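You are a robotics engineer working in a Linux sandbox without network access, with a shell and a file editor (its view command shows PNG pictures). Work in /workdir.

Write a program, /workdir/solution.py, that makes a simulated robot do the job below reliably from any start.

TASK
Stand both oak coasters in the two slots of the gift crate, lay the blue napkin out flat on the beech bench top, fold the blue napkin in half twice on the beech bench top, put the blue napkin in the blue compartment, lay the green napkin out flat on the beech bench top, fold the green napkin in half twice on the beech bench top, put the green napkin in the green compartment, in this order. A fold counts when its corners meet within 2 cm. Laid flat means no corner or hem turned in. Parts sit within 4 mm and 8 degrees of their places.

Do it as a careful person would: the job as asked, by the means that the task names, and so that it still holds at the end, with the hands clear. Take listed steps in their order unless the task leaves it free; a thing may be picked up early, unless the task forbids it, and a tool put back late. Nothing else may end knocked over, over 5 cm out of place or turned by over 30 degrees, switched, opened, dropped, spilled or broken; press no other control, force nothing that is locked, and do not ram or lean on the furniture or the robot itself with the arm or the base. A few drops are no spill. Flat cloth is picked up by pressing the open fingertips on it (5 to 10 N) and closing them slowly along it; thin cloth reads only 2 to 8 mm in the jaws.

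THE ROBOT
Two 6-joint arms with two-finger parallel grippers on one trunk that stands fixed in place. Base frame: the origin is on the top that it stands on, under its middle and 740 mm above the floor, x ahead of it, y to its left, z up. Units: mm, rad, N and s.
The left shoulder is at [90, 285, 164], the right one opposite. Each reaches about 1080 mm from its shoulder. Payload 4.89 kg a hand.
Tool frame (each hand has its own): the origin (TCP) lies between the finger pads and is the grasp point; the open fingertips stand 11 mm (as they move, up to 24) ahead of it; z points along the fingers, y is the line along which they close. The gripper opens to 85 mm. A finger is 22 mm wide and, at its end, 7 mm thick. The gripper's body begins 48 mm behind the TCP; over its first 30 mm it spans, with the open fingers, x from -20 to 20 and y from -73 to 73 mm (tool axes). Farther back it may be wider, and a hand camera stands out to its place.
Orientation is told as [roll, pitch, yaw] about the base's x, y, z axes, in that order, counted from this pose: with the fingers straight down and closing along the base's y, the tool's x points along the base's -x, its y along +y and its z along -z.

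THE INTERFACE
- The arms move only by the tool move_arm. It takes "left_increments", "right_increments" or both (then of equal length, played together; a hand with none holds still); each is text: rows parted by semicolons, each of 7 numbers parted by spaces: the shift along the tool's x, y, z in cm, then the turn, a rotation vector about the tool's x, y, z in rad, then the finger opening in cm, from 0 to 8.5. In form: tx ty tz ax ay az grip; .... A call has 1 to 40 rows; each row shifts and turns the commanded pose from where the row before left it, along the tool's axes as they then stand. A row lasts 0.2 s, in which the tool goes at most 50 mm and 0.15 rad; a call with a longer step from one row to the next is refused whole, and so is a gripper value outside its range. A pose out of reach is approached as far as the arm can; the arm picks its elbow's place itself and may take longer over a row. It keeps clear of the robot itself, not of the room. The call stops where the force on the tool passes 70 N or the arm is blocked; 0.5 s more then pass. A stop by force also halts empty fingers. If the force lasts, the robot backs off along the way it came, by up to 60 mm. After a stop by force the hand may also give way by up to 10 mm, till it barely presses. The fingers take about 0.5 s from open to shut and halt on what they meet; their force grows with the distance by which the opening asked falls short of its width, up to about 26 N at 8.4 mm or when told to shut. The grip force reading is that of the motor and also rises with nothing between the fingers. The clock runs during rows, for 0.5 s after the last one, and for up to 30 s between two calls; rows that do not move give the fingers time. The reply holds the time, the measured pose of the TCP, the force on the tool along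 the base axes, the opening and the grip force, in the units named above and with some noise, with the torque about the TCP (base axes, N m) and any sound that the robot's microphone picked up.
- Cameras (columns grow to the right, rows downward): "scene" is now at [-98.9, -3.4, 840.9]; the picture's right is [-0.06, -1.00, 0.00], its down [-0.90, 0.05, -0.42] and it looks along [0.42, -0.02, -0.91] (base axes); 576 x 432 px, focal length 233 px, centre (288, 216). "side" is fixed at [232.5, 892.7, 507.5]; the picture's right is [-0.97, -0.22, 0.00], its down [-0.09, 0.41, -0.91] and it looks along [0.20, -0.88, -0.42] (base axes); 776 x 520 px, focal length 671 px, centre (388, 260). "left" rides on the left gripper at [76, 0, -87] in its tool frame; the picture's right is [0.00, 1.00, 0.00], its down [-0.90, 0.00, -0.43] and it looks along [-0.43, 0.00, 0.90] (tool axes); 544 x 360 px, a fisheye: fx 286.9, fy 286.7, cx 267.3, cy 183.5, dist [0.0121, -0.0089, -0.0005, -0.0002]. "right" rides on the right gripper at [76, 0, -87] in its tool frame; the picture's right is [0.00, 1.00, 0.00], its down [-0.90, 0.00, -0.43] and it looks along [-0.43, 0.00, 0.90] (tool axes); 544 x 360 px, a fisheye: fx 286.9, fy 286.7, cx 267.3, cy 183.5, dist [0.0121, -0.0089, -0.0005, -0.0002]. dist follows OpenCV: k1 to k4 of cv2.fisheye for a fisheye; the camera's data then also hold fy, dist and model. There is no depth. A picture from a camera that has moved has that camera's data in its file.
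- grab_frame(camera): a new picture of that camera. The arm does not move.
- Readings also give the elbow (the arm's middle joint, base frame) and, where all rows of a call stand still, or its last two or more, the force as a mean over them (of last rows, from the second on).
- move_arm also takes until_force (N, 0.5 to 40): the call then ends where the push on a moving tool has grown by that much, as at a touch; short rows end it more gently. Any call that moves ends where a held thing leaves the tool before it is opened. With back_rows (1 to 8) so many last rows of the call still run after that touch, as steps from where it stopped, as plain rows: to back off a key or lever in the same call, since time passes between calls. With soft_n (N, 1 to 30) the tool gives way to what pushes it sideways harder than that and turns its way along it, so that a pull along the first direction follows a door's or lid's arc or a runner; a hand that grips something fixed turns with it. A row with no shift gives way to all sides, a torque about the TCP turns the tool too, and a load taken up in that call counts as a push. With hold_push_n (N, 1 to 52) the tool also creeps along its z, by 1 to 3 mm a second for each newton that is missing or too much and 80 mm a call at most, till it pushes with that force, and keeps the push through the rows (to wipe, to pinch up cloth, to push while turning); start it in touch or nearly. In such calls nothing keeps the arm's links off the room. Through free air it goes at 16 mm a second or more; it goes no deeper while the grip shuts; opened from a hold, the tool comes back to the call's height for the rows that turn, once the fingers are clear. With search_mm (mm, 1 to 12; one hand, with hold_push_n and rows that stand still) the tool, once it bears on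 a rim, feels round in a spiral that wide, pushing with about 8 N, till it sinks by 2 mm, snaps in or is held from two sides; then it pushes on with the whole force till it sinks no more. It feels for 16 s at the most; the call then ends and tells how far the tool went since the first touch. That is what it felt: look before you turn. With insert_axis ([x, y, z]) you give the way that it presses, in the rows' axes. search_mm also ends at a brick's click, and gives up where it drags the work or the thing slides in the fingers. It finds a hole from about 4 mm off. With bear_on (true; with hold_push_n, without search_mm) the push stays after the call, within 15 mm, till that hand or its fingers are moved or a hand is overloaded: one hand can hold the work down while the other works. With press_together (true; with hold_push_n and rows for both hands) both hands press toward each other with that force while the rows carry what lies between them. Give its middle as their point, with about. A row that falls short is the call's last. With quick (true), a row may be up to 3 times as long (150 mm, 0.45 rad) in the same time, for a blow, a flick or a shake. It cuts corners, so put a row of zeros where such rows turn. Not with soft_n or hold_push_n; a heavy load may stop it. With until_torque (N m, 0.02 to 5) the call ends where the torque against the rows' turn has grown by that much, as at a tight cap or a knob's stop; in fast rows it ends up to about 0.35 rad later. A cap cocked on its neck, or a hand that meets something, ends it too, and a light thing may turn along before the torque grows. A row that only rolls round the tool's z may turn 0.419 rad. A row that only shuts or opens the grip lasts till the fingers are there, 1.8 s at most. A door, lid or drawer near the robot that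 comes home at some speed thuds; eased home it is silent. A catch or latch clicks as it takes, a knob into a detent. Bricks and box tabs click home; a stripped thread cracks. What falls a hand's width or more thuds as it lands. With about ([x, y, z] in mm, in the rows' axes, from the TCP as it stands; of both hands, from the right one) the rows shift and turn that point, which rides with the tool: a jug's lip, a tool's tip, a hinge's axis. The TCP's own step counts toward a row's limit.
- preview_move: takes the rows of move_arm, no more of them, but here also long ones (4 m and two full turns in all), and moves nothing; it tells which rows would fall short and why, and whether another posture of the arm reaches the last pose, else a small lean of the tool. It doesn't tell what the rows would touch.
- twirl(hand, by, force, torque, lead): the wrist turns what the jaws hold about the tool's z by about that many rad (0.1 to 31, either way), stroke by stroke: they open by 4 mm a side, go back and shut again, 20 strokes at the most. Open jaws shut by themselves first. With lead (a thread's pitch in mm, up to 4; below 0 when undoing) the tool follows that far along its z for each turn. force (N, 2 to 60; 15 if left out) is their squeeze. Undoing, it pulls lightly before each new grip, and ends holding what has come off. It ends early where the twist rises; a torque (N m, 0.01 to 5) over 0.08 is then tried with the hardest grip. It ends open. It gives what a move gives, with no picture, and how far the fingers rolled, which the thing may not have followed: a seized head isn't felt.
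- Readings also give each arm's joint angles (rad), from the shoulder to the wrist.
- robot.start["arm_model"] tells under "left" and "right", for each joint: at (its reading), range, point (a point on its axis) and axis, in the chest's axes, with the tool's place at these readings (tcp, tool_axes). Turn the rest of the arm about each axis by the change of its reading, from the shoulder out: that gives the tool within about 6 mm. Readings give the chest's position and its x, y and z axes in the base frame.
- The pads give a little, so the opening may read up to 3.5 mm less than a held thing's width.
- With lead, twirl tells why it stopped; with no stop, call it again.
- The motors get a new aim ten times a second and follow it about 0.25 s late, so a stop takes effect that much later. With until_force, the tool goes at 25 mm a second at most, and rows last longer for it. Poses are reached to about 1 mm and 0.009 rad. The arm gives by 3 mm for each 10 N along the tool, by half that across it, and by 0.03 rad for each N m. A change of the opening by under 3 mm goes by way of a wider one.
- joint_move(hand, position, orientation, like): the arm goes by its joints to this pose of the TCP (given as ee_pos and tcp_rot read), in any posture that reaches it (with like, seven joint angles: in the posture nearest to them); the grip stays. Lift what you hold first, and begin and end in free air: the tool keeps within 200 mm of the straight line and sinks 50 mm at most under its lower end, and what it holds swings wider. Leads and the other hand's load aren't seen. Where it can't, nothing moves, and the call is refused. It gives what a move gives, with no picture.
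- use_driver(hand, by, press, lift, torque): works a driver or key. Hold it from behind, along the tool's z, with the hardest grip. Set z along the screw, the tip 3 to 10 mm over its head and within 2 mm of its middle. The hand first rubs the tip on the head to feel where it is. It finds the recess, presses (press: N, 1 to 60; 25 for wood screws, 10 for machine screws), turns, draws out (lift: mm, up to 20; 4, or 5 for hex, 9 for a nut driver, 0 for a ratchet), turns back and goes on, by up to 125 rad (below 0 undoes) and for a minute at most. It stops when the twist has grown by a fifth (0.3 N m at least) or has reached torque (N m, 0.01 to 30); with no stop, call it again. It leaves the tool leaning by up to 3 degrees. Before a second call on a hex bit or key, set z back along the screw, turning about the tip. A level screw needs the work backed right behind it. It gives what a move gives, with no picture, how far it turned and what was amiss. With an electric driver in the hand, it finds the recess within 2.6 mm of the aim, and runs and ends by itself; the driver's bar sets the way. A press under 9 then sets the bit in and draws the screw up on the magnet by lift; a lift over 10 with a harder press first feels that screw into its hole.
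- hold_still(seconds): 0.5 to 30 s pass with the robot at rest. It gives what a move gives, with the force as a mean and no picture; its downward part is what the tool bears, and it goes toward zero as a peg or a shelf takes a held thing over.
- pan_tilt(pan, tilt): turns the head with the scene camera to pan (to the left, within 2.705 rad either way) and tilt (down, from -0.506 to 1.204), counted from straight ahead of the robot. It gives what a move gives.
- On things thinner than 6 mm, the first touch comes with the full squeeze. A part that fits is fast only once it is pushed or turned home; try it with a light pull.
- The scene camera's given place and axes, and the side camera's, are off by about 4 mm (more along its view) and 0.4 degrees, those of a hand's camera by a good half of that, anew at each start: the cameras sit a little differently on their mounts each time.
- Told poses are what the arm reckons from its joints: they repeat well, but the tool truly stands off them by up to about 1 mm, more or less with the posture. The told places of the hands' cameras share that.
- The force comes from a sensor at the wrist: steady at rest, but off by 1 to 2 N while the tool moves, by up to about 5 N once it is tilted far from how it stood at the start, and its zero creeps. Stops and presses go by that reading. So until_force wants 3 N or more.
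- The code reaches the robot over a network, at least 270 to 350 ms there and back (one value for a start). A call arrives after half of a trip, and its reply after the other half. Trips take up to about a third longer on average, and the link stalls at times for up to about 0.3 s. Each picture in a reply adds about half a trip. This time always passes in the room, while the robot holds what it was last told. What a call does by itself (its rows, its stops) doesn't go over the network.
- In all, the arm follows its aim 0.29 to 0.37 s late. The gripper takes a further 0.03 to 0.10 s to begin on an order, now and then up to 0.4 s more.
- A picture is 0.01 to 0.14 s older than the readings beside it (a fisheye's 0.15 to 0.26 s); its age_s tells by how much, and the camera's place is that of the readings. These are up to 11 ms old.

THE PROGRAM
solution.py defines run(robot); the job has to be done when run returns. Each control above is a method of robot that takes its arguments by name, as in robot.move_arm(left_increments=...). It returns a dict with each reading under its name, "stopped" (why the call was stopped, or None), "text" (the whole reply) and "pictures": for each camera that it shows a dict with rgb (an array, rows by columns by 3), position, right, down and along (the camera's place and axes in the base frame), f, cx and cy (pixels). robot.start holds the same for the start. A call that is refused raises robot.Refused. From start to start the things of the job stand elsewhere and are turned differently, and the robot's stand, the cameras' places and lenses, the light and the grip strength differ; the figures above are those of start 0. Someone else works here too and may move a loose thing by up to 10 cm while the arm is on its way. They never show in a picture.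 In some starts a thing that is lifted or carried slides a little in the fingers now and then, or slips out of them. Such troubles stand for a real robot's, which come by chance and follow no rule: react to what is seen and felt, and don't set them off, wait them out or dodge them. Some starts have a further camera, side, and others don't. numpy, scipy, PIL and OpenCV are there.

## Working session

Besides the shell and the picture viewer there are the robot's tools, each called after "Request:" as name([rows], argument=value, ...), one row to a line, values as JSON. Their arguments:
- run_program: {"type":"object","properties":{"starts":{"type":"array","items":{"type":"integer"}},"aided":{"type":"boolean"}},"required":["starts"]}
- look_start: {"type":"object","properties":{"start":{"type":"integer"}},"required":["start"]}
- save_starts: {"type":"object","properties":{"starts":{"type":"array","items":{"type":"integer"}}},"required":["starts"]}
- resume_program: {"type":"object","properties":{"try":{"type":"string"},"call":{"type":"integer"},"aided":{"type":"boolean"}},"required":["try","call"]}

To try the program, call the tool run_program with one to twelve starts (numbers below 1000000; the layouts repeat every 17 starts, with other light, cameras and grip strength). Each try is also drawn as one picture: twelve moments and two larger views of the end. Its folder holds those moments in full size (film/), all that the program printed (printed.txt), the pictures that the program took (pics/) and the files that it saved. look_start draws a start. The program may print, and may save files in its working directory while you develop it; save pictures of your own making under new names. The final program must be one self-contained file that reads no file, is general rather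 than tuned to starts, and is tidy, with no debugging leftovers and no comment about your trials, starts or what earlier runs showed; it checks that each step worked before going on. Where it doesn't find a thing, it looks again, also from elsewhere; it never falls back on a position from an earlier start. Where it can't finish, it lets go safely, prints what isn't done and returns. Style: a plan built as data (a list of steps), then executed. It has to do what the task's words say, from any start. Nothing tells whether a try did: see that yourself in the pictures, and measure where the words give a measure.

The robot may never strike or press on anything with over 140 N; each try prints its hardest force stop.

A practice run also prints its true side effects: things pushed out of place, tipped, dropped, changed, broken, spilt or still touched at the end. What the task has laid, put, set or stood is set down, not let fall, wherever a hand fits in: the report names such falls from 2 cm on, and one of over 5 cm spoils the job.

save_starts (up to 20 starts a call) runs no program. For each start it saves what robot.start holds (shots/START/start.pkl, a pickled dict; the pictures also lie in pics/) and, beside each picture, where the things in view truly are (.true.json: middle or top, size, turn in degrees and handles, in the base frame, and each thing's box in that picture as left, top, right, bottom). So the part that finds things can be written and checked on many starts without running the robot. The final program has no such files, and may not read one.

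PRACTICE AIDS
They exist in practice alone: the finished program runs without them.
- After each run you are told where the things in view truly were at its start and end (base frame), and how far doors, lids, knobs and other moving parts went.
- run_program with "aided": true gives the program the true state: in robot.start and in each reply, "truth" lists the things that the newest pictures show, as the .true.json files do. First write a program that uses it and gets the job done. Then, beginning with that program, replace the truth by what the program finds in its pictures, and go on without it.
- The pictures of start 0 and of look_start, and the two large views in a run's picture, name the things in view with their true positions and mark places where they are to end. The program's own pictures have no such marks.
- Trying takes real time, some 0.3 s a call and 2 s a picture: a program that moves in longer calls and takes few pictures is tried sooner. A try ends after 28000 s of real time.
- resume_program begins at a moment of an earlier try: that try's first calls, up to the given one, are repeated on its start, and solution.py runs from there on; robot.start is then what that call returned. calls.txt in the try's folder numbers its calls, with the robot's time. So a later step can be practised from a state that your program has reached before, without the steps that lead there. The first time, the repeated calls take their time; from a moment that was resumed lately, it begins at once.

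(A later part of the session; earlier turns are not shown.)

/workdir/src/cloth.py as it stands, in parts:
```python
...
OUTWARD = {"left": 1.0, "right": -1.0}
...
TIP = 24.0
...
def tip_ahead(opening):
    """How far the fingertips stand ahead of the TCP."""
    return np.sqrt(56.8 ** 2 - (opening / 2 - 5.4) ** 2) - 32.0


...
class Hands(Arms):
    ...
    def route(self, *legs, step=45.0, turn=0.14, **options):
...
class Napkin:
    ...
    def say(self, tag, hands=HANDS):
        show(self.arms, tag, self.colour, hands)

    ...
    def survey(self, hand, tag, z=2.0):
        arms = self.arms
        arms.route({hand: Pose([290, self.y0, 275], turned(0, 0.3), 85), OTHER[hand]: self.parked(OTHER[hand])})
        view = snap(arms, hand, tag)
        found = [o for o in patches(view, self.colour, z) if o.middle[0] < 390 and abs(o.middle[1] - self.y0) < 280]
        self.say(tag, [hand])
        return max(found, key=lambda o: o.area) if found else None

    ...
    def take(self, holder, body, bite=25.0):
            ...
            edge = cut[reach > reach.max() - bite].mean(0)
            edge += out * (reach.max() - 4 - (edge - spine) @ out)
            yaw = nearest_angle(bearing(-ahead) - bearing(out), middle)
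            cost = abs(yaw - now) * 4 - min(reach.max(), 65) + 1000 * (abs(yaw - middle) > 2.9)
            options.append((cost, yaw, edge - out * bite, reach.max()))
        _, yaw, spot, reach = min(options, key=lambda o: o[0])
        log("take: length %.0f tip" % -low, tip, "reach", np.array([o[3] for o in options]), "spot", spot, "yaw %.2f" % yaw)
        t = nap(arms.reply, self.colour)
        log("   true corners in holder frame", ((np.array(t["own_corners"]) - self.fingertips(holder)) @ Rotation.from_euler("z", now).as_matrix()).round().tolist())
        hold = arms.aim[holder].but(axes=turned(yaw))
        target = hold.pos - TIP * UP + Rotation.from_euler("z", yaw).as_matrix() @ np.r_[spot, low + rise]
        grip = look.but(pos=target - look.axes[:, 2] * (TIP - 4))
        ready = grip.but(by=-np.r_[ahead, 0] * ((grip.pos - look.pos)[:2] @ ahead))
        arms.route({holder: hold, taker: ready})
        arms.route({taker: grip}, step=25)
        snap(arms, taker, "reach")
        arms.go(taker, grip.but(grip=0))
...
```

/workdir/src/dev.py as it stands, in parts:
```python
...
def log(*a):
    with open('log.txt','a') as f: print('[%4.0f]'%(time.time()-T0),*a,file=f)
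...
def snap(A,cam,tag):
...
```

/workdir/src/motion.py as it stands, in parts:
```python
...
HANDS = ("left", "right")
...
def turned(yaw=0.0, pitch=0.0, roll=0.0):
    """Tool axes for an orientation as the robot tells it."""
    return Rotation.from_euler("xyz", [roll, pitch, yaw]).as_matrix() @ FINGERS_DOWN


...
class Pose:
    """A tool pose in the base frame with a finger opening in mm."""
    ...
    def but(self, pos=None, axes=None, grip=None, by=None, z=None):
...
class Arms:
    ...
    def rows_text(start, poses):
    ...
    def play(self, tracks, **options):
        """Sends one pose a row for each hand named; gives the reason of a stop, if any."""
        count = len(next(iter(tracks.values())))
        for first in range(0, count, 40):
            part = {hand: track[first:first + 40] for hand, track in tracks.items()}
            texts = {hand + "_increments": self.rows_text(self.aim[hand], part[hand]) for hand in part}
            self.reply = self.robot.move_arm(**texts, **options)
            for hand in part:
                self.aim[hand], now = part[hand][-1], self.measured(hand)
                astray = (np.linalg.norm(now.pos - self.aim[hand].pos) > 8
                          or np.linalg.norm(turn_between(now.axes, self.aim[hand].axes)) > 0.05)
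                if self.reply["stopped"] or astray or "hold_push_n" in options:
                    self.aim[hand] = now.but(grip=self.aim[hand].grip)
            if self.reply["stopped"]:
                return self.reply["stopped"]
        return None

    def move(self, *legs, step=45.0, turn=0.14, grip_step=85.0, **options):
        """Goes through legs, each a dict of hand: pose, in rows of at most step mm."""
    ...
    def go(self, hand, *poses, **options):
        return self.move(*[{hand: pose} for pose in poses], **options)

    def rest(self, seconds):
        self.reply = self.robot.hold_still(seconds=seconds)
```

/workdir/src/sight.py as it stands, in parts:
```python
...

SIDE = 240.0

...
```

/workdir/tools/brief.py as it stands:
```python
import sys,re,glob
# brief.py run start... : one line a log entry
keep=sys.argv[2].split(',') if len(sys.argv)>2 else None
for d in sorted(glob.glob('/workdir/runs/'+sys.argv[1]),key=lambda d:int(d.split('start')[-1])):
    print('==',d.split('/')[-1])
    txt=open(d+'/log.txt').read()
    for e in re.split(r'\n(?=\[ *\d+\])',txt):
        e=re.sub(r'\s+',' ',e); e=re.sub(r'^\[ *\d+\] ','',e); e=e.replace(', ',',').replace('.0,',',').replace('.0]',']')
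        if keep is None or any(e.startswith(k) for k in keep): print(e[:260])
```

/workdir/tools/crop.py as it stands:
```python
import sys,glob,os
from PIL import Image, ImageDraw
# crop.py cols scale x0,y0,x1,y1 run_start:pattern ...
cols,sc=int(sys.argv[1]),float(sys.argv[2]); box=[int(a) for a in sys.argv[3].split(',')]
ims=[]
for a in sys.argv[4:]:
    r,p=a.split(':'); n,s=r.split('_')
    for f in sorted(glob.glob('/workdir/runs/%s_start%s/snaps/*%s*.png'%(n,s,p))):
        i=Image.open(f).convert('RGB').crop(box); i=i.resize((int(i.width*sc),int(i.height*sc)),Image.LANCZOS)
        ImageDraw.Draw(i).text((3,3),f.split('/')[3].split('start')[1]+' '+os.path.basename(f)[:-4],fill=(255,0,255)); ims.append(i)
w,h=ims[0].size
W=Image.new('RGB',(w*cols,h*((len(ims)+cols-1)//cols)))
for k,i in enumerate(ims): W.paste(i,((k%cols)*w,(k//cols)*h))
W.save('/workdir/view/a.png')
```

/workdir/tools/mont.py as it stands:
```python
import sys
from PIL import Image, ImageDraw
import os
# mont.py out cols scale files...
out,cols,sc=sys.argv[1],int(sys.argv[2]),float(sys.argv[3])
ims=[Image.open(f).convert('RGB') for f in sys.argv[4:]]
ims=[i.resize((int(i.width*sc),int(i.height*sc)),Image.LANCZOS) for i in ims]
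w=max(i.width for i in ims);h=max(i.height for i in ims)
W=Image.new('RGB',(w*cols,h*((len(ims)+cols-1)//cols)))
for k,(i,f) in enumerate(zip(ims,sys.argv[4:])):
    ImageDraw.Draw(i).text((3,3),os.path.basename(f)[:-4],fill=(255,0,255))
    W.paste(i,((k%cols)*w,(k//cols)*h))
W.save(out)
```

View /workdir/view/b.png

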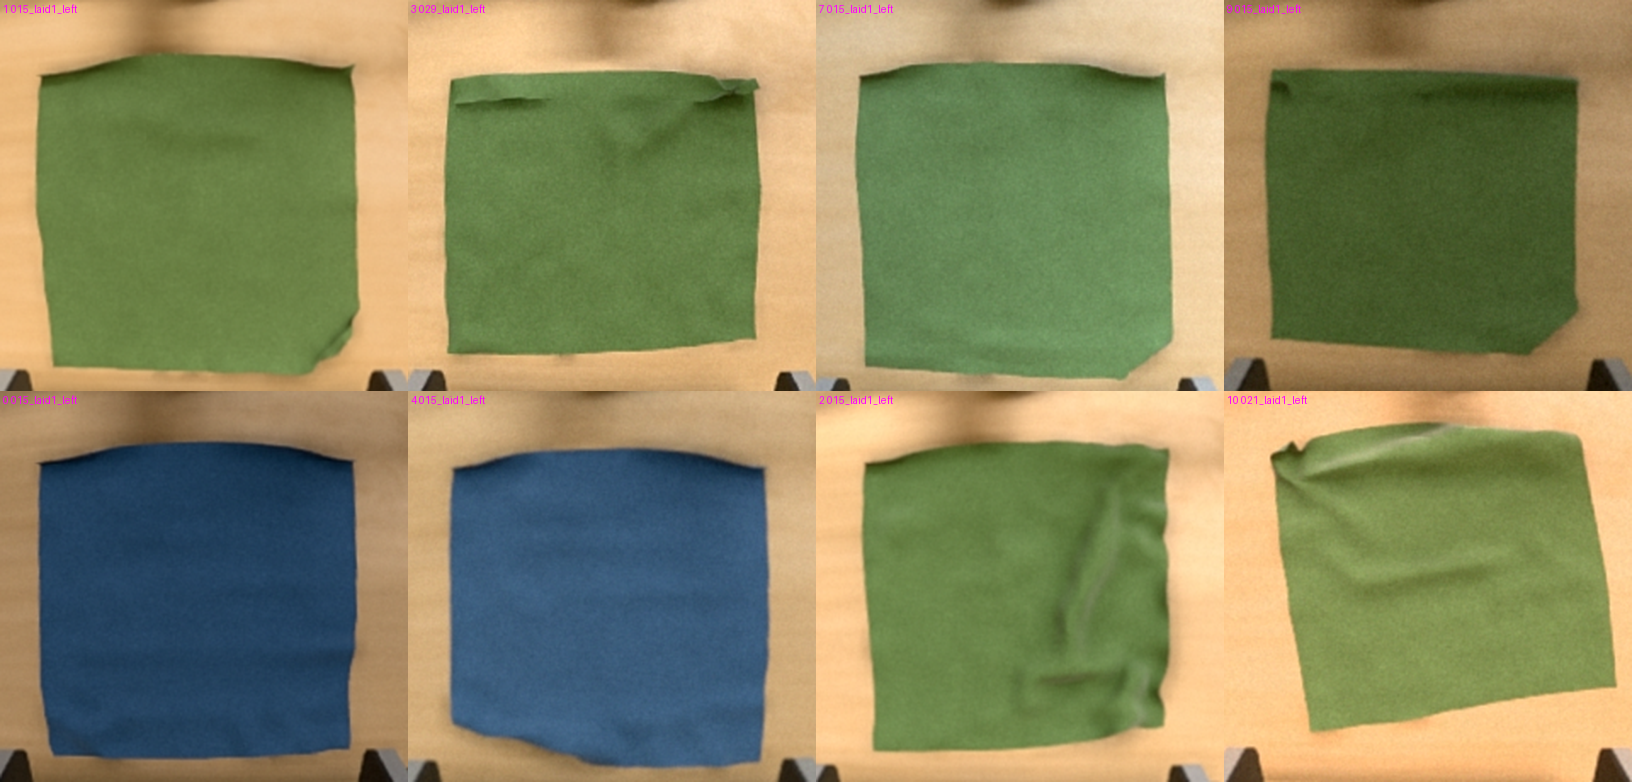

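View /workdir/view/a.png

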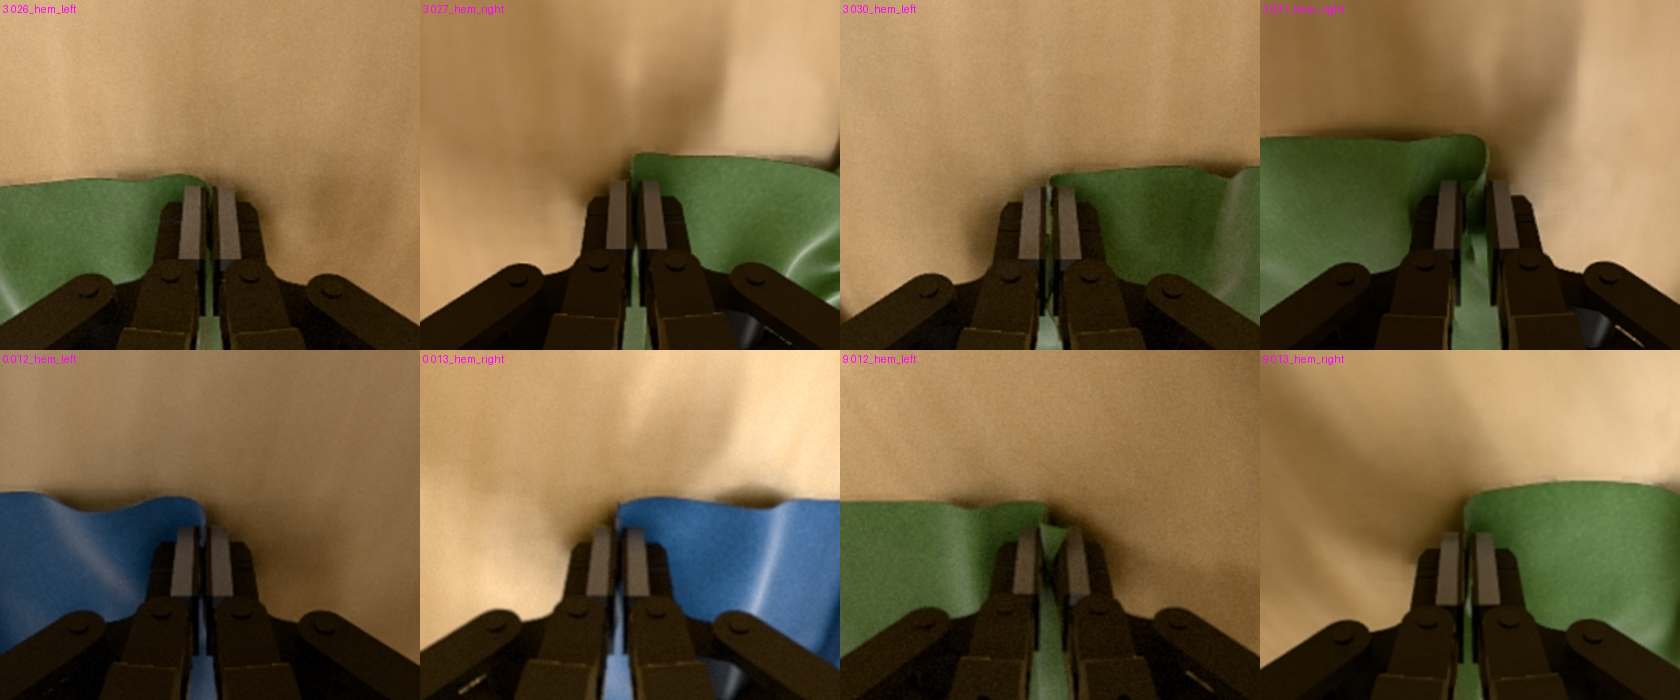

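```bash
cd /workdir
cut -c1-110 runs/007_start0/calls.txt | sed -n '30,52p'; sed -i 's/^SIDE = 240.0/SIDE = 250.0/' src/sight.py; cp solution.py src/exp_loop.py
cat > solution.py <<'EOF'
import sys,os; sys.path.insert(0,'/workdir/src')
from dev import *
from cloth import *
def run(robot):
    A=Hands(robot); N=Napkin(A,'blue',-25)
    N.say('begin')
    # right hand pins the napkin, left strokes the near left corner
    pin=Pose([230,-30,TIP+6],turned(np.pi/2),0)
    s=Pose([165,108,TIP+2.5],turned(-np.pi/2),0)
    A.route({'right':pin.but(z=100),'left':s.but(z=100)},{'right':pin,'left':s.but(z=TIP+8)})
    A.play({'right':[pin]*5},hold_push_n=5,bear_on=True); N.say('pinned')
    A.go('left',s,step=5); N.say('s0')
    for x in (130,120,110,100,90):
        A.go('left',s.but(pos=[x,108,TIP+2.5]),step=8); N.say('x%d'%x,['left'])
    A.go('left',A.aim['left'].but(z=70)); N.say('up',['left'])
    A.rest(2); N.say('rest',['left'])
    A.go('left',s.but(z=70),s.but(z=TIP+3))
    A.play({'left':[A.aim['left']]*5},hold_push_n=2); N.say('press')
    p=A.aim['left']
    A.go('left',p.but(by=[-75,0,0]),step=8,hold_push_n=2); N.say('stroked')
    A.go('left',A.aim['left'].but(z=70)); N.say('up',['left'])
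    A.go('right',A.aim['right'].but(z=100))
    N.survey('left','laid')
EOF
```

```text
30 62.2 s move_arm
31 64.8 s move_arm
32 66.6 s move_arm
33 71.6 s move_arm
34 71.9 s grab_frame
35 76.8 s move_arm
36 78.2 s move_arm
37 81.8 s move_arm
38 82.2 s grab_frame
39 82.8 s grab_frame
40 87.1 s move_arm
41 88.9 s move_arm
42 89.2 s grab_frame
43 94.9 s move_arm
44 97.4 s move_arm
45 99.3 s move_arm
46 102.8 s move_arm
47 103.2 s grab_frame
48 108.0 s move_arm
49 109.4 s move_arm
50 113.0 s move_arm
51 117.2 s move_arm
52 119.6 s move_arm
```

Request:
resume_program(try="007_start0", call=47, aided=true)

```text
start 0: the program ran to its end; ended at 136 s after 17 calls; force stops 0; side effects: none; picture: runs/008_start0/film.png
truly, at the start (base frame, mm): oak coaster middle [540.0, 388.0, 53.0], turned -8.0 degrees; oak coaster middle [548.0, 444.0, 53.0], turned -8.0 degrees; blue napkin middle [455.0, -278.0, 21.0], its own corners [[453.0, -302.0, 1.0], [529.0, -297.0, 2.0], [520.0, -264.0, 9.0], [360.0, -245.0, 1.0]], 23% lying open; beech bench top top [325.0, -25.0, 0.0], turned -90.0 degrees; blue compartment top [475.0, -133.0, 6.0], turned 0.0 degrees; green napkin middle [506.0, 271.0, 20.0], its own corners [[511.0, 256.0, 1.0], [576.0, 297.0, 19.0], [560.0, 266.0, 42.0], [428.0, 247.0, 6.0]], 19% lying open; green compartment top [475.0, 83.0, 6.0], turned 0.0 degrees; light switch rocker middle [735.0, 300.0, 403.0], turned to 7.0 degrees (shut -7.0, open 7.0); coaster holder middle [544.0, 416.0, 12.0], turned -8.0 degrees; plywood gift crate middle [475.0, -25.0, 18.0], turned 0.0 degrees; door lever middle [772.0, 712.0, 281.0], turned to -0.0 degrees (shut 0.0, open 40.0); folded teal t-shirt middle [522.0, -516.0, 30.0], turned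 -89.0 degrees; yellow t-shirt middle [270.0, 400.0, 33.0], its own corners (two of the hem, then the upper outer ends) [[306.0, 487.0, 2.0], [178.0, 386.0, 2.0], [253.0, 363.0, 1.0], [357.0, 439.0, 1.0]], the middle of its top edge [317.0, 330.0, 10.0], 21% lying open; folded teal t-shirt middle [525.0, -514.0, 10.0], turned -91.0 degrees
truly, at the end (base frame, mm): oak coaster middle [540.0, 388.0, 53.0], turned -8.0 degrees; oak coaster middle [548.0, 444.0, 53.0], turned -8.0 degrees; blue napkin middle [213.0, -6.0, 3.0], its own corners [[273.0, 151.0, 1.0], [56.0, 63.0, 8.0], [141.0, -150.0, 13.0], [367.0, -78.0, 1.0]], 88% lying open; beech bench top top [325.0, -25.0, 0.0], turned -90.0 degrees; blue compartment top [475.0, -133.0, 6.0], turned 0.0 degrees; green napkin middle [506.0, 271.0, 20.0], its own corners [[511.0, 256.0, 1.0], [576.0, 297.0, 19.0], [560.0, 266.0, 42.0], [428.0, 247.0, 6.0]], 19% lying open; green compartment top [475.0, 83.0, 6.0], turned 0.0 degrees; red t-shirt middle [270.0, -451.0, 34.0], its own corners (two of the hem, then the upper outer ends) [[357.0, -486.0, 2.0], [258.0, -359.0, 2.0], [233.0, -434.0, 1.0], [309.0, -537.0, 1.0]], the middle of its top edge [200.0, -497.0, 10.0], 21% lying open; plywood gift crate middle [475.0, -25.0, 18.0], turned 0.0 degrees; folded teal t-shirt middle [522.0, -516.0, 30.0], turned -89.0 degrees; folded teal t-shirt middle [525.0, -514.0, 10.0], turned -91.0 degrees
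truly, parts that move: light switch rocker turns from -7 (shut) to 7 (open) degrees: 7 at the start, 7 to 7 on the way, 7 at the end; door lever turns from 0 (shut) to 40 (open) degrees: -0 at the start, -0 to -0 on the way, -0 at the end
```

```bash
cd /workdir; python3 tools/brief.py '008_*'; python3 tools/crop.py 1 2 100,0,440,260 008_0:laid
```

```text
== 008_start0
begin t 103.2 L [290.3,-7.3,272.9] o85.2 f[0.1,0.8,-1.1] R [329.5,-289.3,298.1] o85.2 f[-0.3,-0.6,-0.1] [[357,120,1],[122,120,13],[123,-134,13],[361,-125,1]] 0.96 14.0
pinned t 109.5 L [164,106.7,32.3] o0.0 f[-0.5,0.2,-0.5] R [229.8,-29.7,24.6] o0.0 f[0.2,-0.2,2.7] [[357,120,1],[122,120,13],[123,-134,13],[361,-125,1]] 0.96 14.0
s0 t 110.9 L [163.9,106.8,26] o0.0 f[-0.8,-0.2,0.3] R [230.1,-29.8,24.5] o0.0 f[-0.9,-0.9,9.3] [[357,121,1],[122,120,13],[123,-134,13],[361,-125,1]] 0.96 14.0
x130 t 112.9 L [129,106.8,26.4] o0.0 f[0.2,0,-1.2] [[357,121,1],[116,120,13],[123,-134,13],[361,-125,1]] 0.96 13.0
x120 t 114.3 L [118.8,107.1,26] o0.0 f[0.4,-0.2,-0.6] [[357,121,1],[107,120,5],[123,-134,13],[361,-125,1]] 0.97 13.0
x110 t 115.6 L [108.8,106.7,26.1] o0.0 f[0.1,-0.4,-0.5] [[355,122,1],[102,120,4],[124,-134,13],[361,-124,1]] 0.97 13.0
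x100 t 117.0 L [98.8,106.4,27] o0.0 f[0.9,-0.1,-1.1] [[346,128,1],[92,118,4],[125,-135,13],[360,-120,1]] 0.96 13.0
x90 t 118.4 L [88.7,106.9,27.1] o0.0 f[0.7,-0.8,-0.8] [[333,133,1],[82,119,4],[125,-135,13],[361,-113,1]] 0.94 13.0
up t 119.6 L [88.9,106.8,70] o0.0 f[0.6,-1.2,-1.5] [[323,137,1],[82,119,47],[123,-130,13],[360,-108,1]] 0.9 47.0
rest t 122.5 L [89.1,106.7,70.5] o0.0 f[0.6,-1.3,-1.8] [[323,137,1],[82,118,47],[123,-130,13],[359,-108,1]] 0.9 47.0
press t 126.1 L [163.8,107.2,25] o0.0 f[-5.4,6,29.7] R [229.6,-29.8,24.6] o0.0 f[0.5,-0.3,1.5] [[323,137,1],[87,107,6],[124,-131,13],[360,-108,1]] 0.9 13.0
stroked t 129.1 L [88.4,107.5,24.3] o0.0 f[-0.3,0.5,-0.1] R [229.8,-29.5,24.5] o0.0 f[-1.6,-0.7,7.5] [[273,151,1],[57,62,8],[141,-149,13],[367,-78,1]] 0.87 13.0
up t 130.5 L [88.6,106.7,69.8] o0.0 f[-0.6,-0.6,-1.6] [[273,151,1],[57,62,8],[141,-149,13],[366,-78,1]] 0.87 13.0
laid t 135.7 L [290,-8.8,274.4] o85.2 f[0.1,0.9,-1] [[273,151,1],[56,63,8],[141,-150,13],[367,-78,1]] 0.88 13.0 
```

View /workdir/view/a.png

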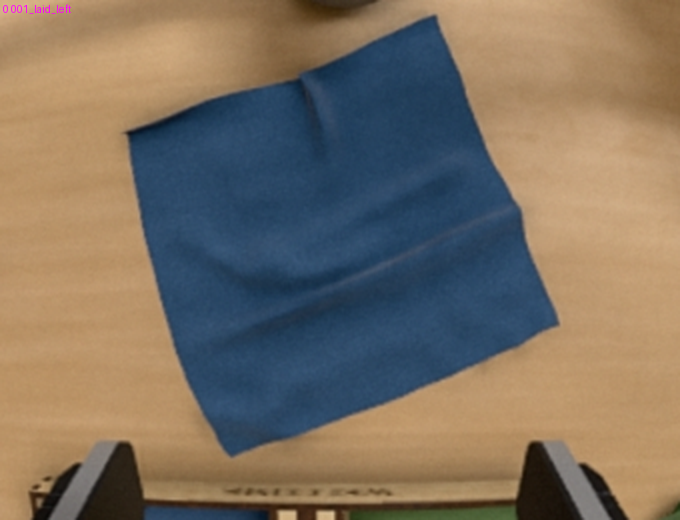

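```bash
cd /workdir
cat > solution.py <<'EOF'
import sys,os; sys.path.insert(0,'/workdir/src')
from dev import *
from cloth import *
def run(robot):
    A=Hands(robot); N=Napkin(A,'blue',-25)
    Y={'left':108,'right':-122}; G=40; T=tip_ahead(G)
    def at(x,z,g=G,Y=Y): return {h:Pose([x[h] if isinstance(x,dict) else x,Y[h],tip_ahead(g)+z],turned(-np.pi/2*OUTWARD[h]),g) for h in HANDS}
    # inner finger face is at x+20
    A.route(at(115,80),at(115,6)); N.say('s0')
    for x,z in ((105,6),(98,5),(92,4),(88,3)):
        A.move(at(x,z),step=5); N.say('x%d'%x,['left'])
    A.move(at(88,40)); N.say('up',['left'])
    A.move(at(105,40),at(105,5),at(90,3),step=8)
    A.play({h:[A.aim[h]]*12 for h in HANDS},hold_push_n=6); N.say('press')
    A.move(at(90,40)); N.say('up',['left'])
    # fresh far corners: inner face 16 (left) and 23 (right) from the edge
    Y2={'left':108,'right':-112}
    x={'left':357-16+20,'right':361-23+20}
    A.route(at(90,100),at({h:x[h]-8 for h in x},100,24,Y2))
    G=24
    def gp(g,z): return at({h:x[h]-20+g/2 for h in x},z,g,Y2)
    A.route(gp(G,12)); A.move(gp(G,3),step=5)
    A.play({h:[A.aim[h]]*4 for h in HANDS},hold_push_n=6); N.say('down')
    for g in (16,10,5,0):
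        z={h:A.aim[h].pos[2] for h in HANDS}
        A.play({h:[gp(g,0)[h].but(z=z[h]+0.5)]*3 for h in HANDS},hold_push_n=6); N.say('g%d'%g)
    for h in HANDS: snap(A,h,'grip')
    A.move({h:A.aim[h].but(by=[-15,0,40]) for h in HANDS}); N.say('lifted')
    A.move(gp(0,8),step=10); A.move(gp(24,8),gp(24,60),step=10); N.say('released')
    N.survey('left','laid')
EOF
```

```text
(no output)
```

Request:
resume_program(try="007_start0", call=47, aided=true)

```text
start 0: the program ran to its end; ended at 150 s after 24 calls; force stops 0; side effects: none; picture: runs/009_start0/film.png
truly, at the start (base frame, mm): oak coaster middle [540.0, 388.0, 53.0], turned -8.0 degrees; oak coaster middle [548.0, 444.0, 53.0], turned -8.0 degrees; blue napkin middle [455.0, -278.0, 21.0], its own corners [[453.0, -302.0, 1.0], [529.0, -297.0, 2.0], [520.0, -264.0, 9.0], [360.0, -245.0, 1.0]], 23% lying open; beech bench top top [325.0, -25.0, 0.0], turned -90.0 degrees; blue compartment top [475.0, -133.0, 6.0], turned 0.0 degrees; green napkin middle [506.0, 271.0, 20.0], its own corners [[511.0, 256.0, 1.0], [576.0, 297.0, 19.0], [560.0, 266.0, 42.0], [428.0, 247.0, 6.0]], 19% lying open; green compartment top [475.0, 83.0, 6.0], turned 0.0 degrees; light switch rocker middle [735.0, 300.0, 403.0], turned to 7.0 degrees (shut -7.0, open 7.0); coaster holder middle [544.0, 416.0, 12.0], turned -8.0 degrees; plywood gift crate middle [475.0, -25.0, 18.0], turned 0.0 degrees; door lever middle [772.0, 712.0, 281.0], turned to -0.0 degrees (shut 0.0, open 40.0); folded teal t-shirt middle [522.0, -516.0, 30.0], turned -89.0 degrees; yellow t-shirt middle [270.0, 400.0, 33.0], its own corners (two of the hem, then the upper outer ends) [[306.0, 487.0, 2.0], [178.0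, 386.0, 2.0], [253.0, 363.0, 1.0], [357.0, 439.0, 1.0]], the middle of its top edge [317.0, 330.0, 10.0], 21% lying open; folded teal t-shirt middle [525.0, -514.0, 10.0], turned -91.0 degrees
truly, at the end (base frame, mm): oak coaster middle [540.0, 388.0, 53.0], turned -8.0 degrees; oak coaster middle [548.0, 444.0, 53.0], turned -8.0 degrees; blue napkin middle [234.0, -10.0, 2.0], its own corners [[360.0, 113.0, 1.0], [113.0, 120.0, 11.0], [112.0, -138.0, 10.0], [350.0, -123.0, 11.0]], 94% lying open; beech bench top top [325.0, -25.0, 0.0], turned -90.0 degrees; blue compartment top [475.0, -133.0, 6.0], turned 0.0 degrees; green napkin middle [506.0, 271.0, 20.0], its own corners [[511.0, 256.0, 1.0], [576.0, 297.0, 19.0], [560.0, 266.0, 42.0], [428.0, 247.0, 6.0]], 19% lying open; green compartment top [475.0, 83.0, 6.0], turned 0.0 degrees; red t-shirt middle [270.0, -451.0, 34.0], its own corners (two of the hem, then the upper outer ends) [[357.0, -486.0, 2.0], [258.0, -359.0, 2.0], [233.0, -434.0, 1.0], [309.0, -537.0, 1.0]], the middle of its top edge [200.0, -497.0, 10.0], 21% lying open; plywood gift crate middle [475.0, -25.0, 18.0], turned 0.0 degrees; folded teal t-shirt middle [522.0, -516.0, 30.0], turned -89.0 degrees; folded teal t-shirt middle [525.0, -514.0, 10.0], turned -91.0 degrees
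truly, parts that move: light switch rocker turns from -7 (shut) to 7 (open) degrees: 7 at the start, 7 to 7 on the way, 7 at the end; door lever turns from 0 (shut) to 40 (open) degrees: -0 at the start, -0 to -0 on the way, -0 at the end
```

```bash
cd /workdir; python3 tools/brief.py '009_*'; python3 tools/crop.py 3 1.6 100,0,440,300 009_0:
```

```text
== 009_start0
s0 t 108.2 L [113.2,106.4,30] o40.4 f[-1.1,0.1,-0.4] R [114.7,-121.6,29.3] o39.6 f[0.2,-0.6,0] [[357,120,1],[122,120,13],[123,-134,13],[361,-125,1]] 0.96 14.0
x105 t 109.6 L [103.9,106.8,29.9] o40.4 f[0.1,0.2,-0.8] [[357,120,1],[122,120,13],[123,-134,13],[361,-125,1]] 0.96 14.0
x98 t 111.0 L [96.5,106.1,28.9] o40.4 f[-0.1,-0.3,-0.7] [[357,120,1],[114,120,12],[114,-134,10],[361,-125,1]] 0.97 13.0
x92 t 112.4 L [90.4,106.5,27.8] o40.4 f[0.5,0.1,-1.1] [[357,120,1],[108,120,8],[110,-134,5],[361,-125,1]] 0.97 9.0
x88 t 113.6 L [86.3,106.7,26.7] o40.4 f[-0.3,-0.1,-0.9] [[356,120,1],[106,120,6],[108,-134,3],[361,-125,1]] 0.97 8.0
up t 114.8 L [86.2,106.4,63.8] o40.4 f[-0.6,0.2,-0.9] [[355,120,1],[111,121,12],[113,-136,11],[359,-125,1]] 0.96 12.0
press t 121.2 L [88.4,105.9,23.5] o40.8 f[0.3,1.1,6.3] R [90.2,-121.4,23.2] o40.0 f[-0.2,-1.8,6.5] [[355,120,1],[105,120,3],[107,-135,0],[359,-125,1]] 0.97 8.0
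up t 122.3 L [90.2,108.9,61.7] o40.4 f[0,-0.2,-0.4] [[355,120,1],[110,121,11],[112,-136,10],[359,-125,1]] 0.96 11.0
down t 130.7 L [353.3,108.7,25.2] o24.0 f[-0.9,0.7,7.7] R [350,-112.8,24.4] o24.4 f[-0.4,-0.9,5.1] [[355,120,1],[110,121,11],[112,-135,10],[359,-126,2]] 0.96 11.0
g16 t 132.9 L [348.8,108.1,25.1] o16.4 f[0.5,1.1,5.8] R [346.4,-111.2,25] o16.0 f[0.6,-0.6,3.9] [[356,119,1],[112,120,11],[113,-137,10],[349,-121,6]] 0.95 11.0
g10 t 134.6 L [345.9,107.6,25.3] o10.4 f[1.1,0.2,5.8] R [343.2,-111.6,25.3] o8.4 f[1.3,-0.1,5.5] [[352,119,1],[112,120,11],[113,-137,10],[343,-123,6]] 0.94 12.0
g5 t 136.8 L [343.6,108.1,25.4] o4.8 f[0.4,0.2,6.3] R [340.3,-112.2,24.8] o4.0 f[1.2,-1.6,5] [[350,120,0],[112,120,11],[114,-138,10],[341,-119,10]] 0.93 13.0
g0 t 138.3 L [341,108.3,25.2] o0.0 f[1.8,0.6,6.4] R [337.9,-112.2,24.9] o2.0 f[-0.7,-0.7,6.1] [[350,120,0],[112,120,11],[114,-138,10],[338,-119,10]] 0.92 13.0
lifted t 140.9 L [325.6,108.2,63] o0.0 f[-0.1,-0.2,-1.1] R [321.9,-112.5,62] o2.0 f[-0.5,-0.7,-1] [[361,110,1],[113,120,11],[112,-137,10],[322,-120,47]] 0.9 50.0
released t 145.4 L [352.4,107.8,82.3] o24.0 f[-0.4,-0.3,-1.2] R [349.4,-112.5,81.8] o24.0 f[0.2,0.2,-0.9] [[360,113,1],[113,120,11],[112,-138,10],[350,-123,11]] 0.94 12.0
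laid t 149.0 L [289.6,-8.3,273.1] o85.2 f[0,-0.2,-0.6] [[360,113,1],[113,120,11],[112,-138,10],[350,-123,11]] 0.94 12.0 
```

View /workdir/view/a.png

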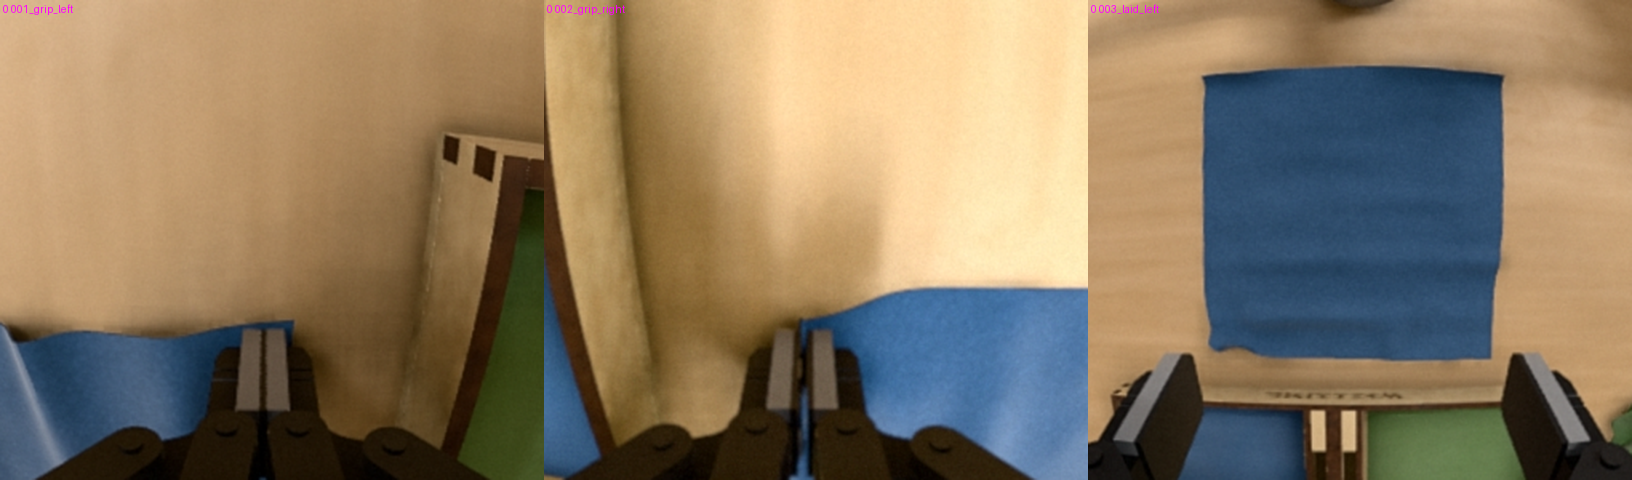

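```bash
cd /workdir
python3 tools/mont.py view/a.png 2 1.0 shots/0/pics/000_side.png $(ls runs/007_start0/film/*.png | sed -n 9p)
```

```text
(no output)
```

View /workdir/view/a.png

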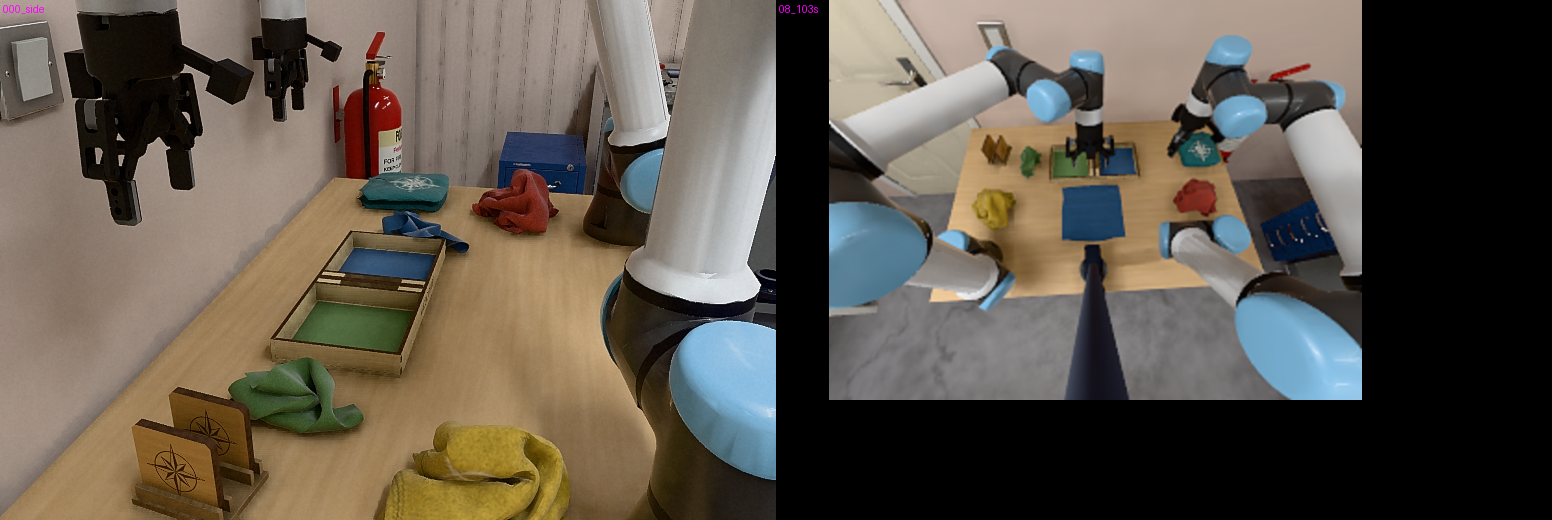

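```bash
cd /workdir && cat > solution.py <<'EOF'
import sys,os; sys.path.insert(0,'/workdir/src')
from dev import *
from cloth import *
def run(robot):
    A=Hands(robot); N=Napkin(A,'blue',-25)
    def pv(tag,tr):
        q=robot.preview_move(**{h+'_increments':A.rows_text(A.aim[h],tr[h]) for h in tr})
        log(tag,q['text'][:330].replace('\n',' '))
    for yaw in (0,np.pi):
        A.route({'left':Pose([150,120,120],turned(yaw),45),'right':Pose([330,-200,200],turned(0),45)})
        for x in (110,90,70):
            pv('near yaw %.1f x%d'%(yaw,x),{'left':[Pose([x,y,28],turned(yaw),45) for y in range(140,-201,-20)]})
    A.route({'left':Pose([200,45,120],turned(-np.pi/2),45),'right':Pose([200,-100,120],turned(np.pi/2),45)})
    for y in (60,0,-60):
        pv('pair y%d'%y,{h:[Pose([x,y+45*OUTWARD[h],28],turned(-np.pi/2*OUTWARD[h]),45) for x in range(200,39,-10)] for h in HANDS})
    for x in (120,340):
        pv('gap x%d'%x,{h:[Pose([x,g/2*OUTWARD[h],28],turned(-np.pi/2*OUTWARD[h]),45) for g in range(120,55,-5)] for h in HANDS})
    A.route({'left':Pose([120,100,120],turned(0),45),'right':Pose([330,-100,120],turned(0),45)})
    for yl,yr in ((0,0),(0,np.pi)):
        A.route({'left':Pose([110,100,120],turned(yl),45),'right':Pose([330,-100,120],turned(yr),45)})
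        pv('across %.1f'%yr,{'left':[Pose([110,y,28],turned(yl),45) for y in range(-160,161,20)],'right':[Pose([328,y,28],turned(yr),45) for y in range(-160,161,20)]})
EOF
```

```text
(no output)
```

Request:
run_program(starts=[0], aided=true)

```text
start 0: the program ran to its end; ended at 29 s after 19 calls; force stops 0; side effects: none; picture: runs/010_start0/film.png
truly, at the start (base frame, mm): oak coaster middle [540.0, 388.0, 53.0], turned -8.0 degrees; oak coaster middle [548.0, 444.0, 53.0], turned -8.0 degrees; blue napkin middle [455.0, -278.0, 21.0], its own corners [[453.0, -302.0, 1.0], [529.0, -297.0, 2.0], [520.0, -264.0, 9.0], [360.0, -245.0, 1.0]], 23% lying open; beech bench top top [325.0, -25.0, 0.0], turned -90.0 degrees; blue compartment top [475.0, -133.0, 6.0], turned 0.0 degrees; green napkin middle [506.0, 271.0, 20.0], its own corners [[511.0, 256.0, 1.0], [576.0, 297.0, 19.0], [560.0, 266.0, 42.0], [428.0, 247.0, 6.0]], 19% lying open; green compartment top [475.0, 83.0, 6.0], turned 0.0 degrees; light switch rocker middle [735.0, 300.0, 403.0], turned to 7.0 degrees (shut -7.0, open 7.0); coaster holder middle [544.0, 416.0, 12.0], turned -8.0 degrees; plywood gift crate middle [475.0, -25.0, 18.0], turned 0.0 degrees; door lever middle [772.0, 712.0, 281.0], turned to -0.0 degrees (shut 0.0, open 40.0); folded teal t-shirt middle [522.0, -516.0, 30.0], turned -89.0 degrees; yellow t-shirt middle [270.0, 400.0, 33.0], its own corners (two of the hem, then the upper outer ends) [[306.0, 487.0, 2.0], [178.0, 386.0, 2.0], [253.0, 363.0, 1.0], [357.0, 439.0, 1.0]], the middle of its top edge [317.0, 330.0, 10.0], 21% lying open; folded teal t-shirt middle [525.0, -514.0, 10.0], turned -91.0 degrees
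truly, at the end (base frame, mm): oak coaster middle [540.0, 388.0, 53.0], turned -8.0 degrees; oak coaster middle [548.0, 444.0, 53.0], turned -8.0 degrees; blue napkin middle [455.0, -278.0, 21.0], its own corners [[453.0, -302.0, 1.0], [529.0, -297.0, 2.0], [520.0, -264.0, 9.0], [360.0, -245.0, 1.0]], 23% lying open; beech bench top top [325.0, -25.0, 0.0], turned -90.0 degrees; blue compartment top [475.0, -133.0, 6.0], turned 0.0 degrees; green napkin middle [506.0, 271.0, 20.0], its own corners [[511.0, 256.0, 1.0], [576.0, 297.0, 19.0], [560.0, 266.0, 42.0], [428.0, 247.0, 6.0]], 19% lying open; green compartment top [475.0, 83.0, 6.0], turned 0.0 degrees; plywood gift crate middle [475.0, -25.0, 18.0], turned 0.0 degrees; yellow t-shirt middle [270.0, 400.0, 33.0], its own corners (two of the hem, then the upper outer ends) [[306.0, 487.0, 2.0], [178.0, 386.0, 2.0], [253.0, 363.0, 1.0], [357.0, 439.0, 1.0]], the middle of its top edge [317.0, 330.0, 10.0], 21% lying open; red t-shirt middle [270.0, -451.0, 34.0], its own corners (two of the hem, then the upper outer ends) [[357.0, -486.0, 2.0], [258.0, -359.0, 2.0], [233.0, -434.0, 1.0], [309.0, -537.0, 1.0]], the middle of its top edge [200.0, -497.0, 10.0], 21% lying open
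truly, parts that move: light switch rocker turns from -7 (shut) to 7 (open) degrees: 7 at the start, 7 to 7 on the way, 7 at the end; door lever turns from 0 (shut) to 40 (open) degrees: -0 at the start, -0 to -0 on the way, -0 at the end
```

```bash
cd /workdir && cut -c8-340 runs/010_start0/log.txt
```

```text
near yaw 0.0 x110 left hand would fall short: row 18 (row 18: the arm would meet the other arm; short by 5.0 mm and 0.0 rad; no clear posture reaches the last pose from here; it does with the tool turned by [-0.262, 0.0, 0.0] rad about the base axes)
near yaw 0.0 x90 left hand would fall short: row 7, 8, 9, 10, 11, 12, 13, 14, 15, 16, 17, 18 (row 7: the arm would meet the robot's body; short by 11.0 mm and 0.0 rad; no clear posture reaches the last pose from here; it does with the tool turned by [-0.192, 0.192, 0.0] rad about the base axes)
near yaw 0.0 x70 left hand would fall short: row 7, 8, 9, 10, 11, 12, 13, 14, 15, 16, 17, 18 (row 7: the arm would meet the robot's body; short by 11.0 mm and 0.0 rad; no clear posture reaches the last pose from here; it does with the tool turned by [-0.367, 0.367, 0.0] rad about the base axes)
near yaw 3.1 x110 left hand would fall short: row 18 (row 18: the arm would meet the other arm; short by 4.0 mm and 0.0 rad; no clear posture reaches the last pose from here; it does with the tool turned by [-0.262, 0.0, 0.0] rad about the base axes)
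near yaw 3.1 x90 left hand would fall short: row 18 (row 18: the arm would meet the other arm; short by 20.0 mm and 0.0 rad; no clear posture reaches the last pose from here; it does with the tool turned by [-0.192, 0.192, 0.0] rad about the base axes)
near yaw 3.1 x70 left hand would fall short: row 8, 9, 10, 11, 12, 13, 14, 15, 16, 17, 18 (row 8: the arm would meet the robot's body; short by 16.0 mm and 0.0 rad; no clear posture reaches the last pose from here; it does with the tool turned by [-0.367, 0.367, 0.0] rad about the base axes)
pair y60 right hand would fall short: row 12, 13, 14, 15, 16, 17 (row 12: the arm would meet the robot's body; short by 9.0 mm and 0.0 rad; no clear posture reaches the last pose from here)
pair y0 left hand would fall short: row 14, 15, 16, 17 (row 14: the arm would meet the robot's body; short by 11.0 mm and 0.0 rad; no clear posture reaches the last pose from here) right hand would fall short: row 14, 15, 16, 17 (row 14: the arm would meet the robot's body; short by 11.0 mm and 0.0 rad; no clear posture reaches the
pair y-60 left hand would fall short: row 12, 13, 14, 15, 16, 17 (row 12: the arm would meet the robot's body; short by 9.0 mm and 0.0 rad; no clear posture reaches the last pose from here)
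gap x120 every row is in reach
gap x340 every row is in reach
across 0.0 every row is in reach
across 3.1 every row is in reach
```

```bash
cd /workdir
python3 tools/brief.py '007_start[3-9]' 'take:,true,laid,MISS,LOST,HEM,FOLD,Trace' | sed -E 's/ L \[[^]]*\] o[0-9.]* f\[[^]]*\]//; s/ reach.*//; s/true corners in holder frame/  /'; python3 tools/brief.py '007_start10' 'take:,true,laid,pinched,MISS,LOST,HEM,FOLD,Trace'| sed -E 's/ f\[[^]]*\]//g; s/ reach.*//; s/true corners in holder frame/  /'
```

```text
== 007_start3
take: length 261 tip [ -54. -30. -258.9]
   [[16,56,-233],[18,56,-33],[14,72,-103],[-20,-53,-272]]
MISSED
take: length 273 tip [ -28.4 -36.1 -271.1]
   [[43,38,-232],[32,45,-42],[31,70,-97],[-21,-42,-275]]
MISSED
take: length 276 tip [ -3. -41.7 -273.6]
   [[29,50,-237],[10,51,-44],[-5,75,-92],[13,-45,-274]]
laid0 t 129.6 [[153,-195,1],[202,26,1],[263,87,2],[269,-167,5]] 0.59 23.0
laid1 t 160.7 [[346,-169,4],[333,85,5],[135,77,27],[144,-159,6]] 0.87 27.0
laid2 t 191.7 [[345,-158,5],[319,94,5],[147,83,6],[141,-162,9]] 0.83 14.0
== 007_start4
take: length 294 tip [ 1.7 -36.4 -292.1]
   [[-57,38,-206],[8,-46,-296],[48,-35,-176],[7,1,-12]]
laid0 t 71.1 [[145,112,3],[287,115,1],[294,-140,1],[142,-131,2]] 0.71 32.0
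laid1 t 101.1 [[362,118,1],[125,120,14],[123,-132,13],[304,-119,1]] 0.93 14.0
== 007_start5
take: length 234 tip [ -42.1 -26.1 -232.1]
   [[-20,-43,-235],[21,36,-61],[69,-5,-105],[-43,-34,-241]]
laid0 t 79.4 [[125,-139,1],[168,80,1],[215,30,1],[132,-143,1]] 0.34 27.0
take: length 321 tip [ 15.2 -0.3 -318.6]
   [[20,-7,-331],[-56,-30,-219],[0,0,6],[54,22,-222]]
laid1 t 144.0 [[167,-195,4],[106,-87,1],[134,153,7],[224,-58,1]] 0.46 23.0
Traceback (most recent call last): File "solution.py",line 32,in run else: N.shake_out(o) ~~~~~~~~~~~^^^ File "/workdir/src/cloth.py",line 252,in shake_out if not self.pinch({holder: grip},above=6): ~~~~~~~~~~^^^^^^^^^^^^^^^^^^^^^^^^^ File "/workdir/src/cloth.
== 007_start6
take: length 294 tip [ -24.6 -37.2 -291.6]
   [[56,-28,-163],[-19,-46,-302],[13,0,-236],[33,8,-32]]
laid0 t 75.5 [[296,23,4],[192,-191,2],[192,-120,1],[98,88,14]] 0.6 21.0
laid1 t 108.8 [[117,115,13],[100,-129,5],[347,-138,1],[360,112,1]] 0.93 13.0
== 007_start7
take: length 312 tip [ -5.2 -5.5 -310.2]
   [[24,-12,-207],[-4,-6,-313],[-20,47,-204],[1,-1,-0]]
laid0 t 72.0 [[317,23,4],[188,-192,1],[190,-83,1],[115,108,14]] 0.7 21.0
laid1 t 104.2 [[114,114,6],[117,-130,12],[355,-132,1],[331,96,1]] 0.94 13.0
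== 007_start9
take: length 312 tip [ -2.5 -4.1 -309.5]
   [[49,-33,-210],[0,9,-320],[-32,41,-205],[4,-1,6]]
laid0 t 74.2 [[319,17,1],[201,-199,5],[182,-92,1],[114,110,11]] 0.71 27.0
laid1 t 106.7 [[136,113,2],[128,-127,16],[338,-137,1],[328,95,1]] 0.85 16.0
laid2 t 137.2 [[134,110,5],[121,-134,15],[319,-158,1],[337,83,7]] 0.83 15.0
laid3 t 167.4 [[135,109,7],[95,-122,3],[301,-163,1],[325,76,6]] 0.81 16.0
== 007_start10
pinched t 22.6 L [408.7,257.3,25.1] o1.6 [[493,161,5],[570,155,1],[565,191,28],[395,245,0]] 0.27 57.0
take: length 312 tip [ -6.5 -42.8 -309.5]
   [[-17,30,-205],[-2,-49,-311],[34,90,-176],[-18,6,-2]]
laid0 t 71.8 L [290.7,-38.6,274.4] o84.5 [[301,-9,1],[160,-162,1],[200,-118,2],[136,99,2]] 0.6 27.0
pinched t 93.4 R [280.7,-10.4,25.4] o1.9 [[280,-13,1],[162,-161,1],[213,-116,1],[151,102,2]] 0.59 26.0
take: length 267 tip [ -18. 3.5 -264.7]
   [[-5,-0,-1],[7,45,-201],[9,42,-300],[25,29,-195]]
laid1 t 145.4 L [290.2,-38.5,275] o84.8 [[117,-147,21],[340,-132,7],[304,119,1],[122,59,5]] 0.88 23.0
pinched t 155.3 L [99.9,72.9,25.4] o0.0 R [133,-142.6,25.7] o1.6 [[137,-168,14],[340,-128,7],[298,121,1],[128,59,1]] 0.85 22.0
FOLD PINCH FAILED
pinched t 177.6 L [202.4,68.9,25.1] o1.6 [[317,-129,24],[342,-128,5],[290,121,1],[162,7,3]] 0.56 30.0
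```

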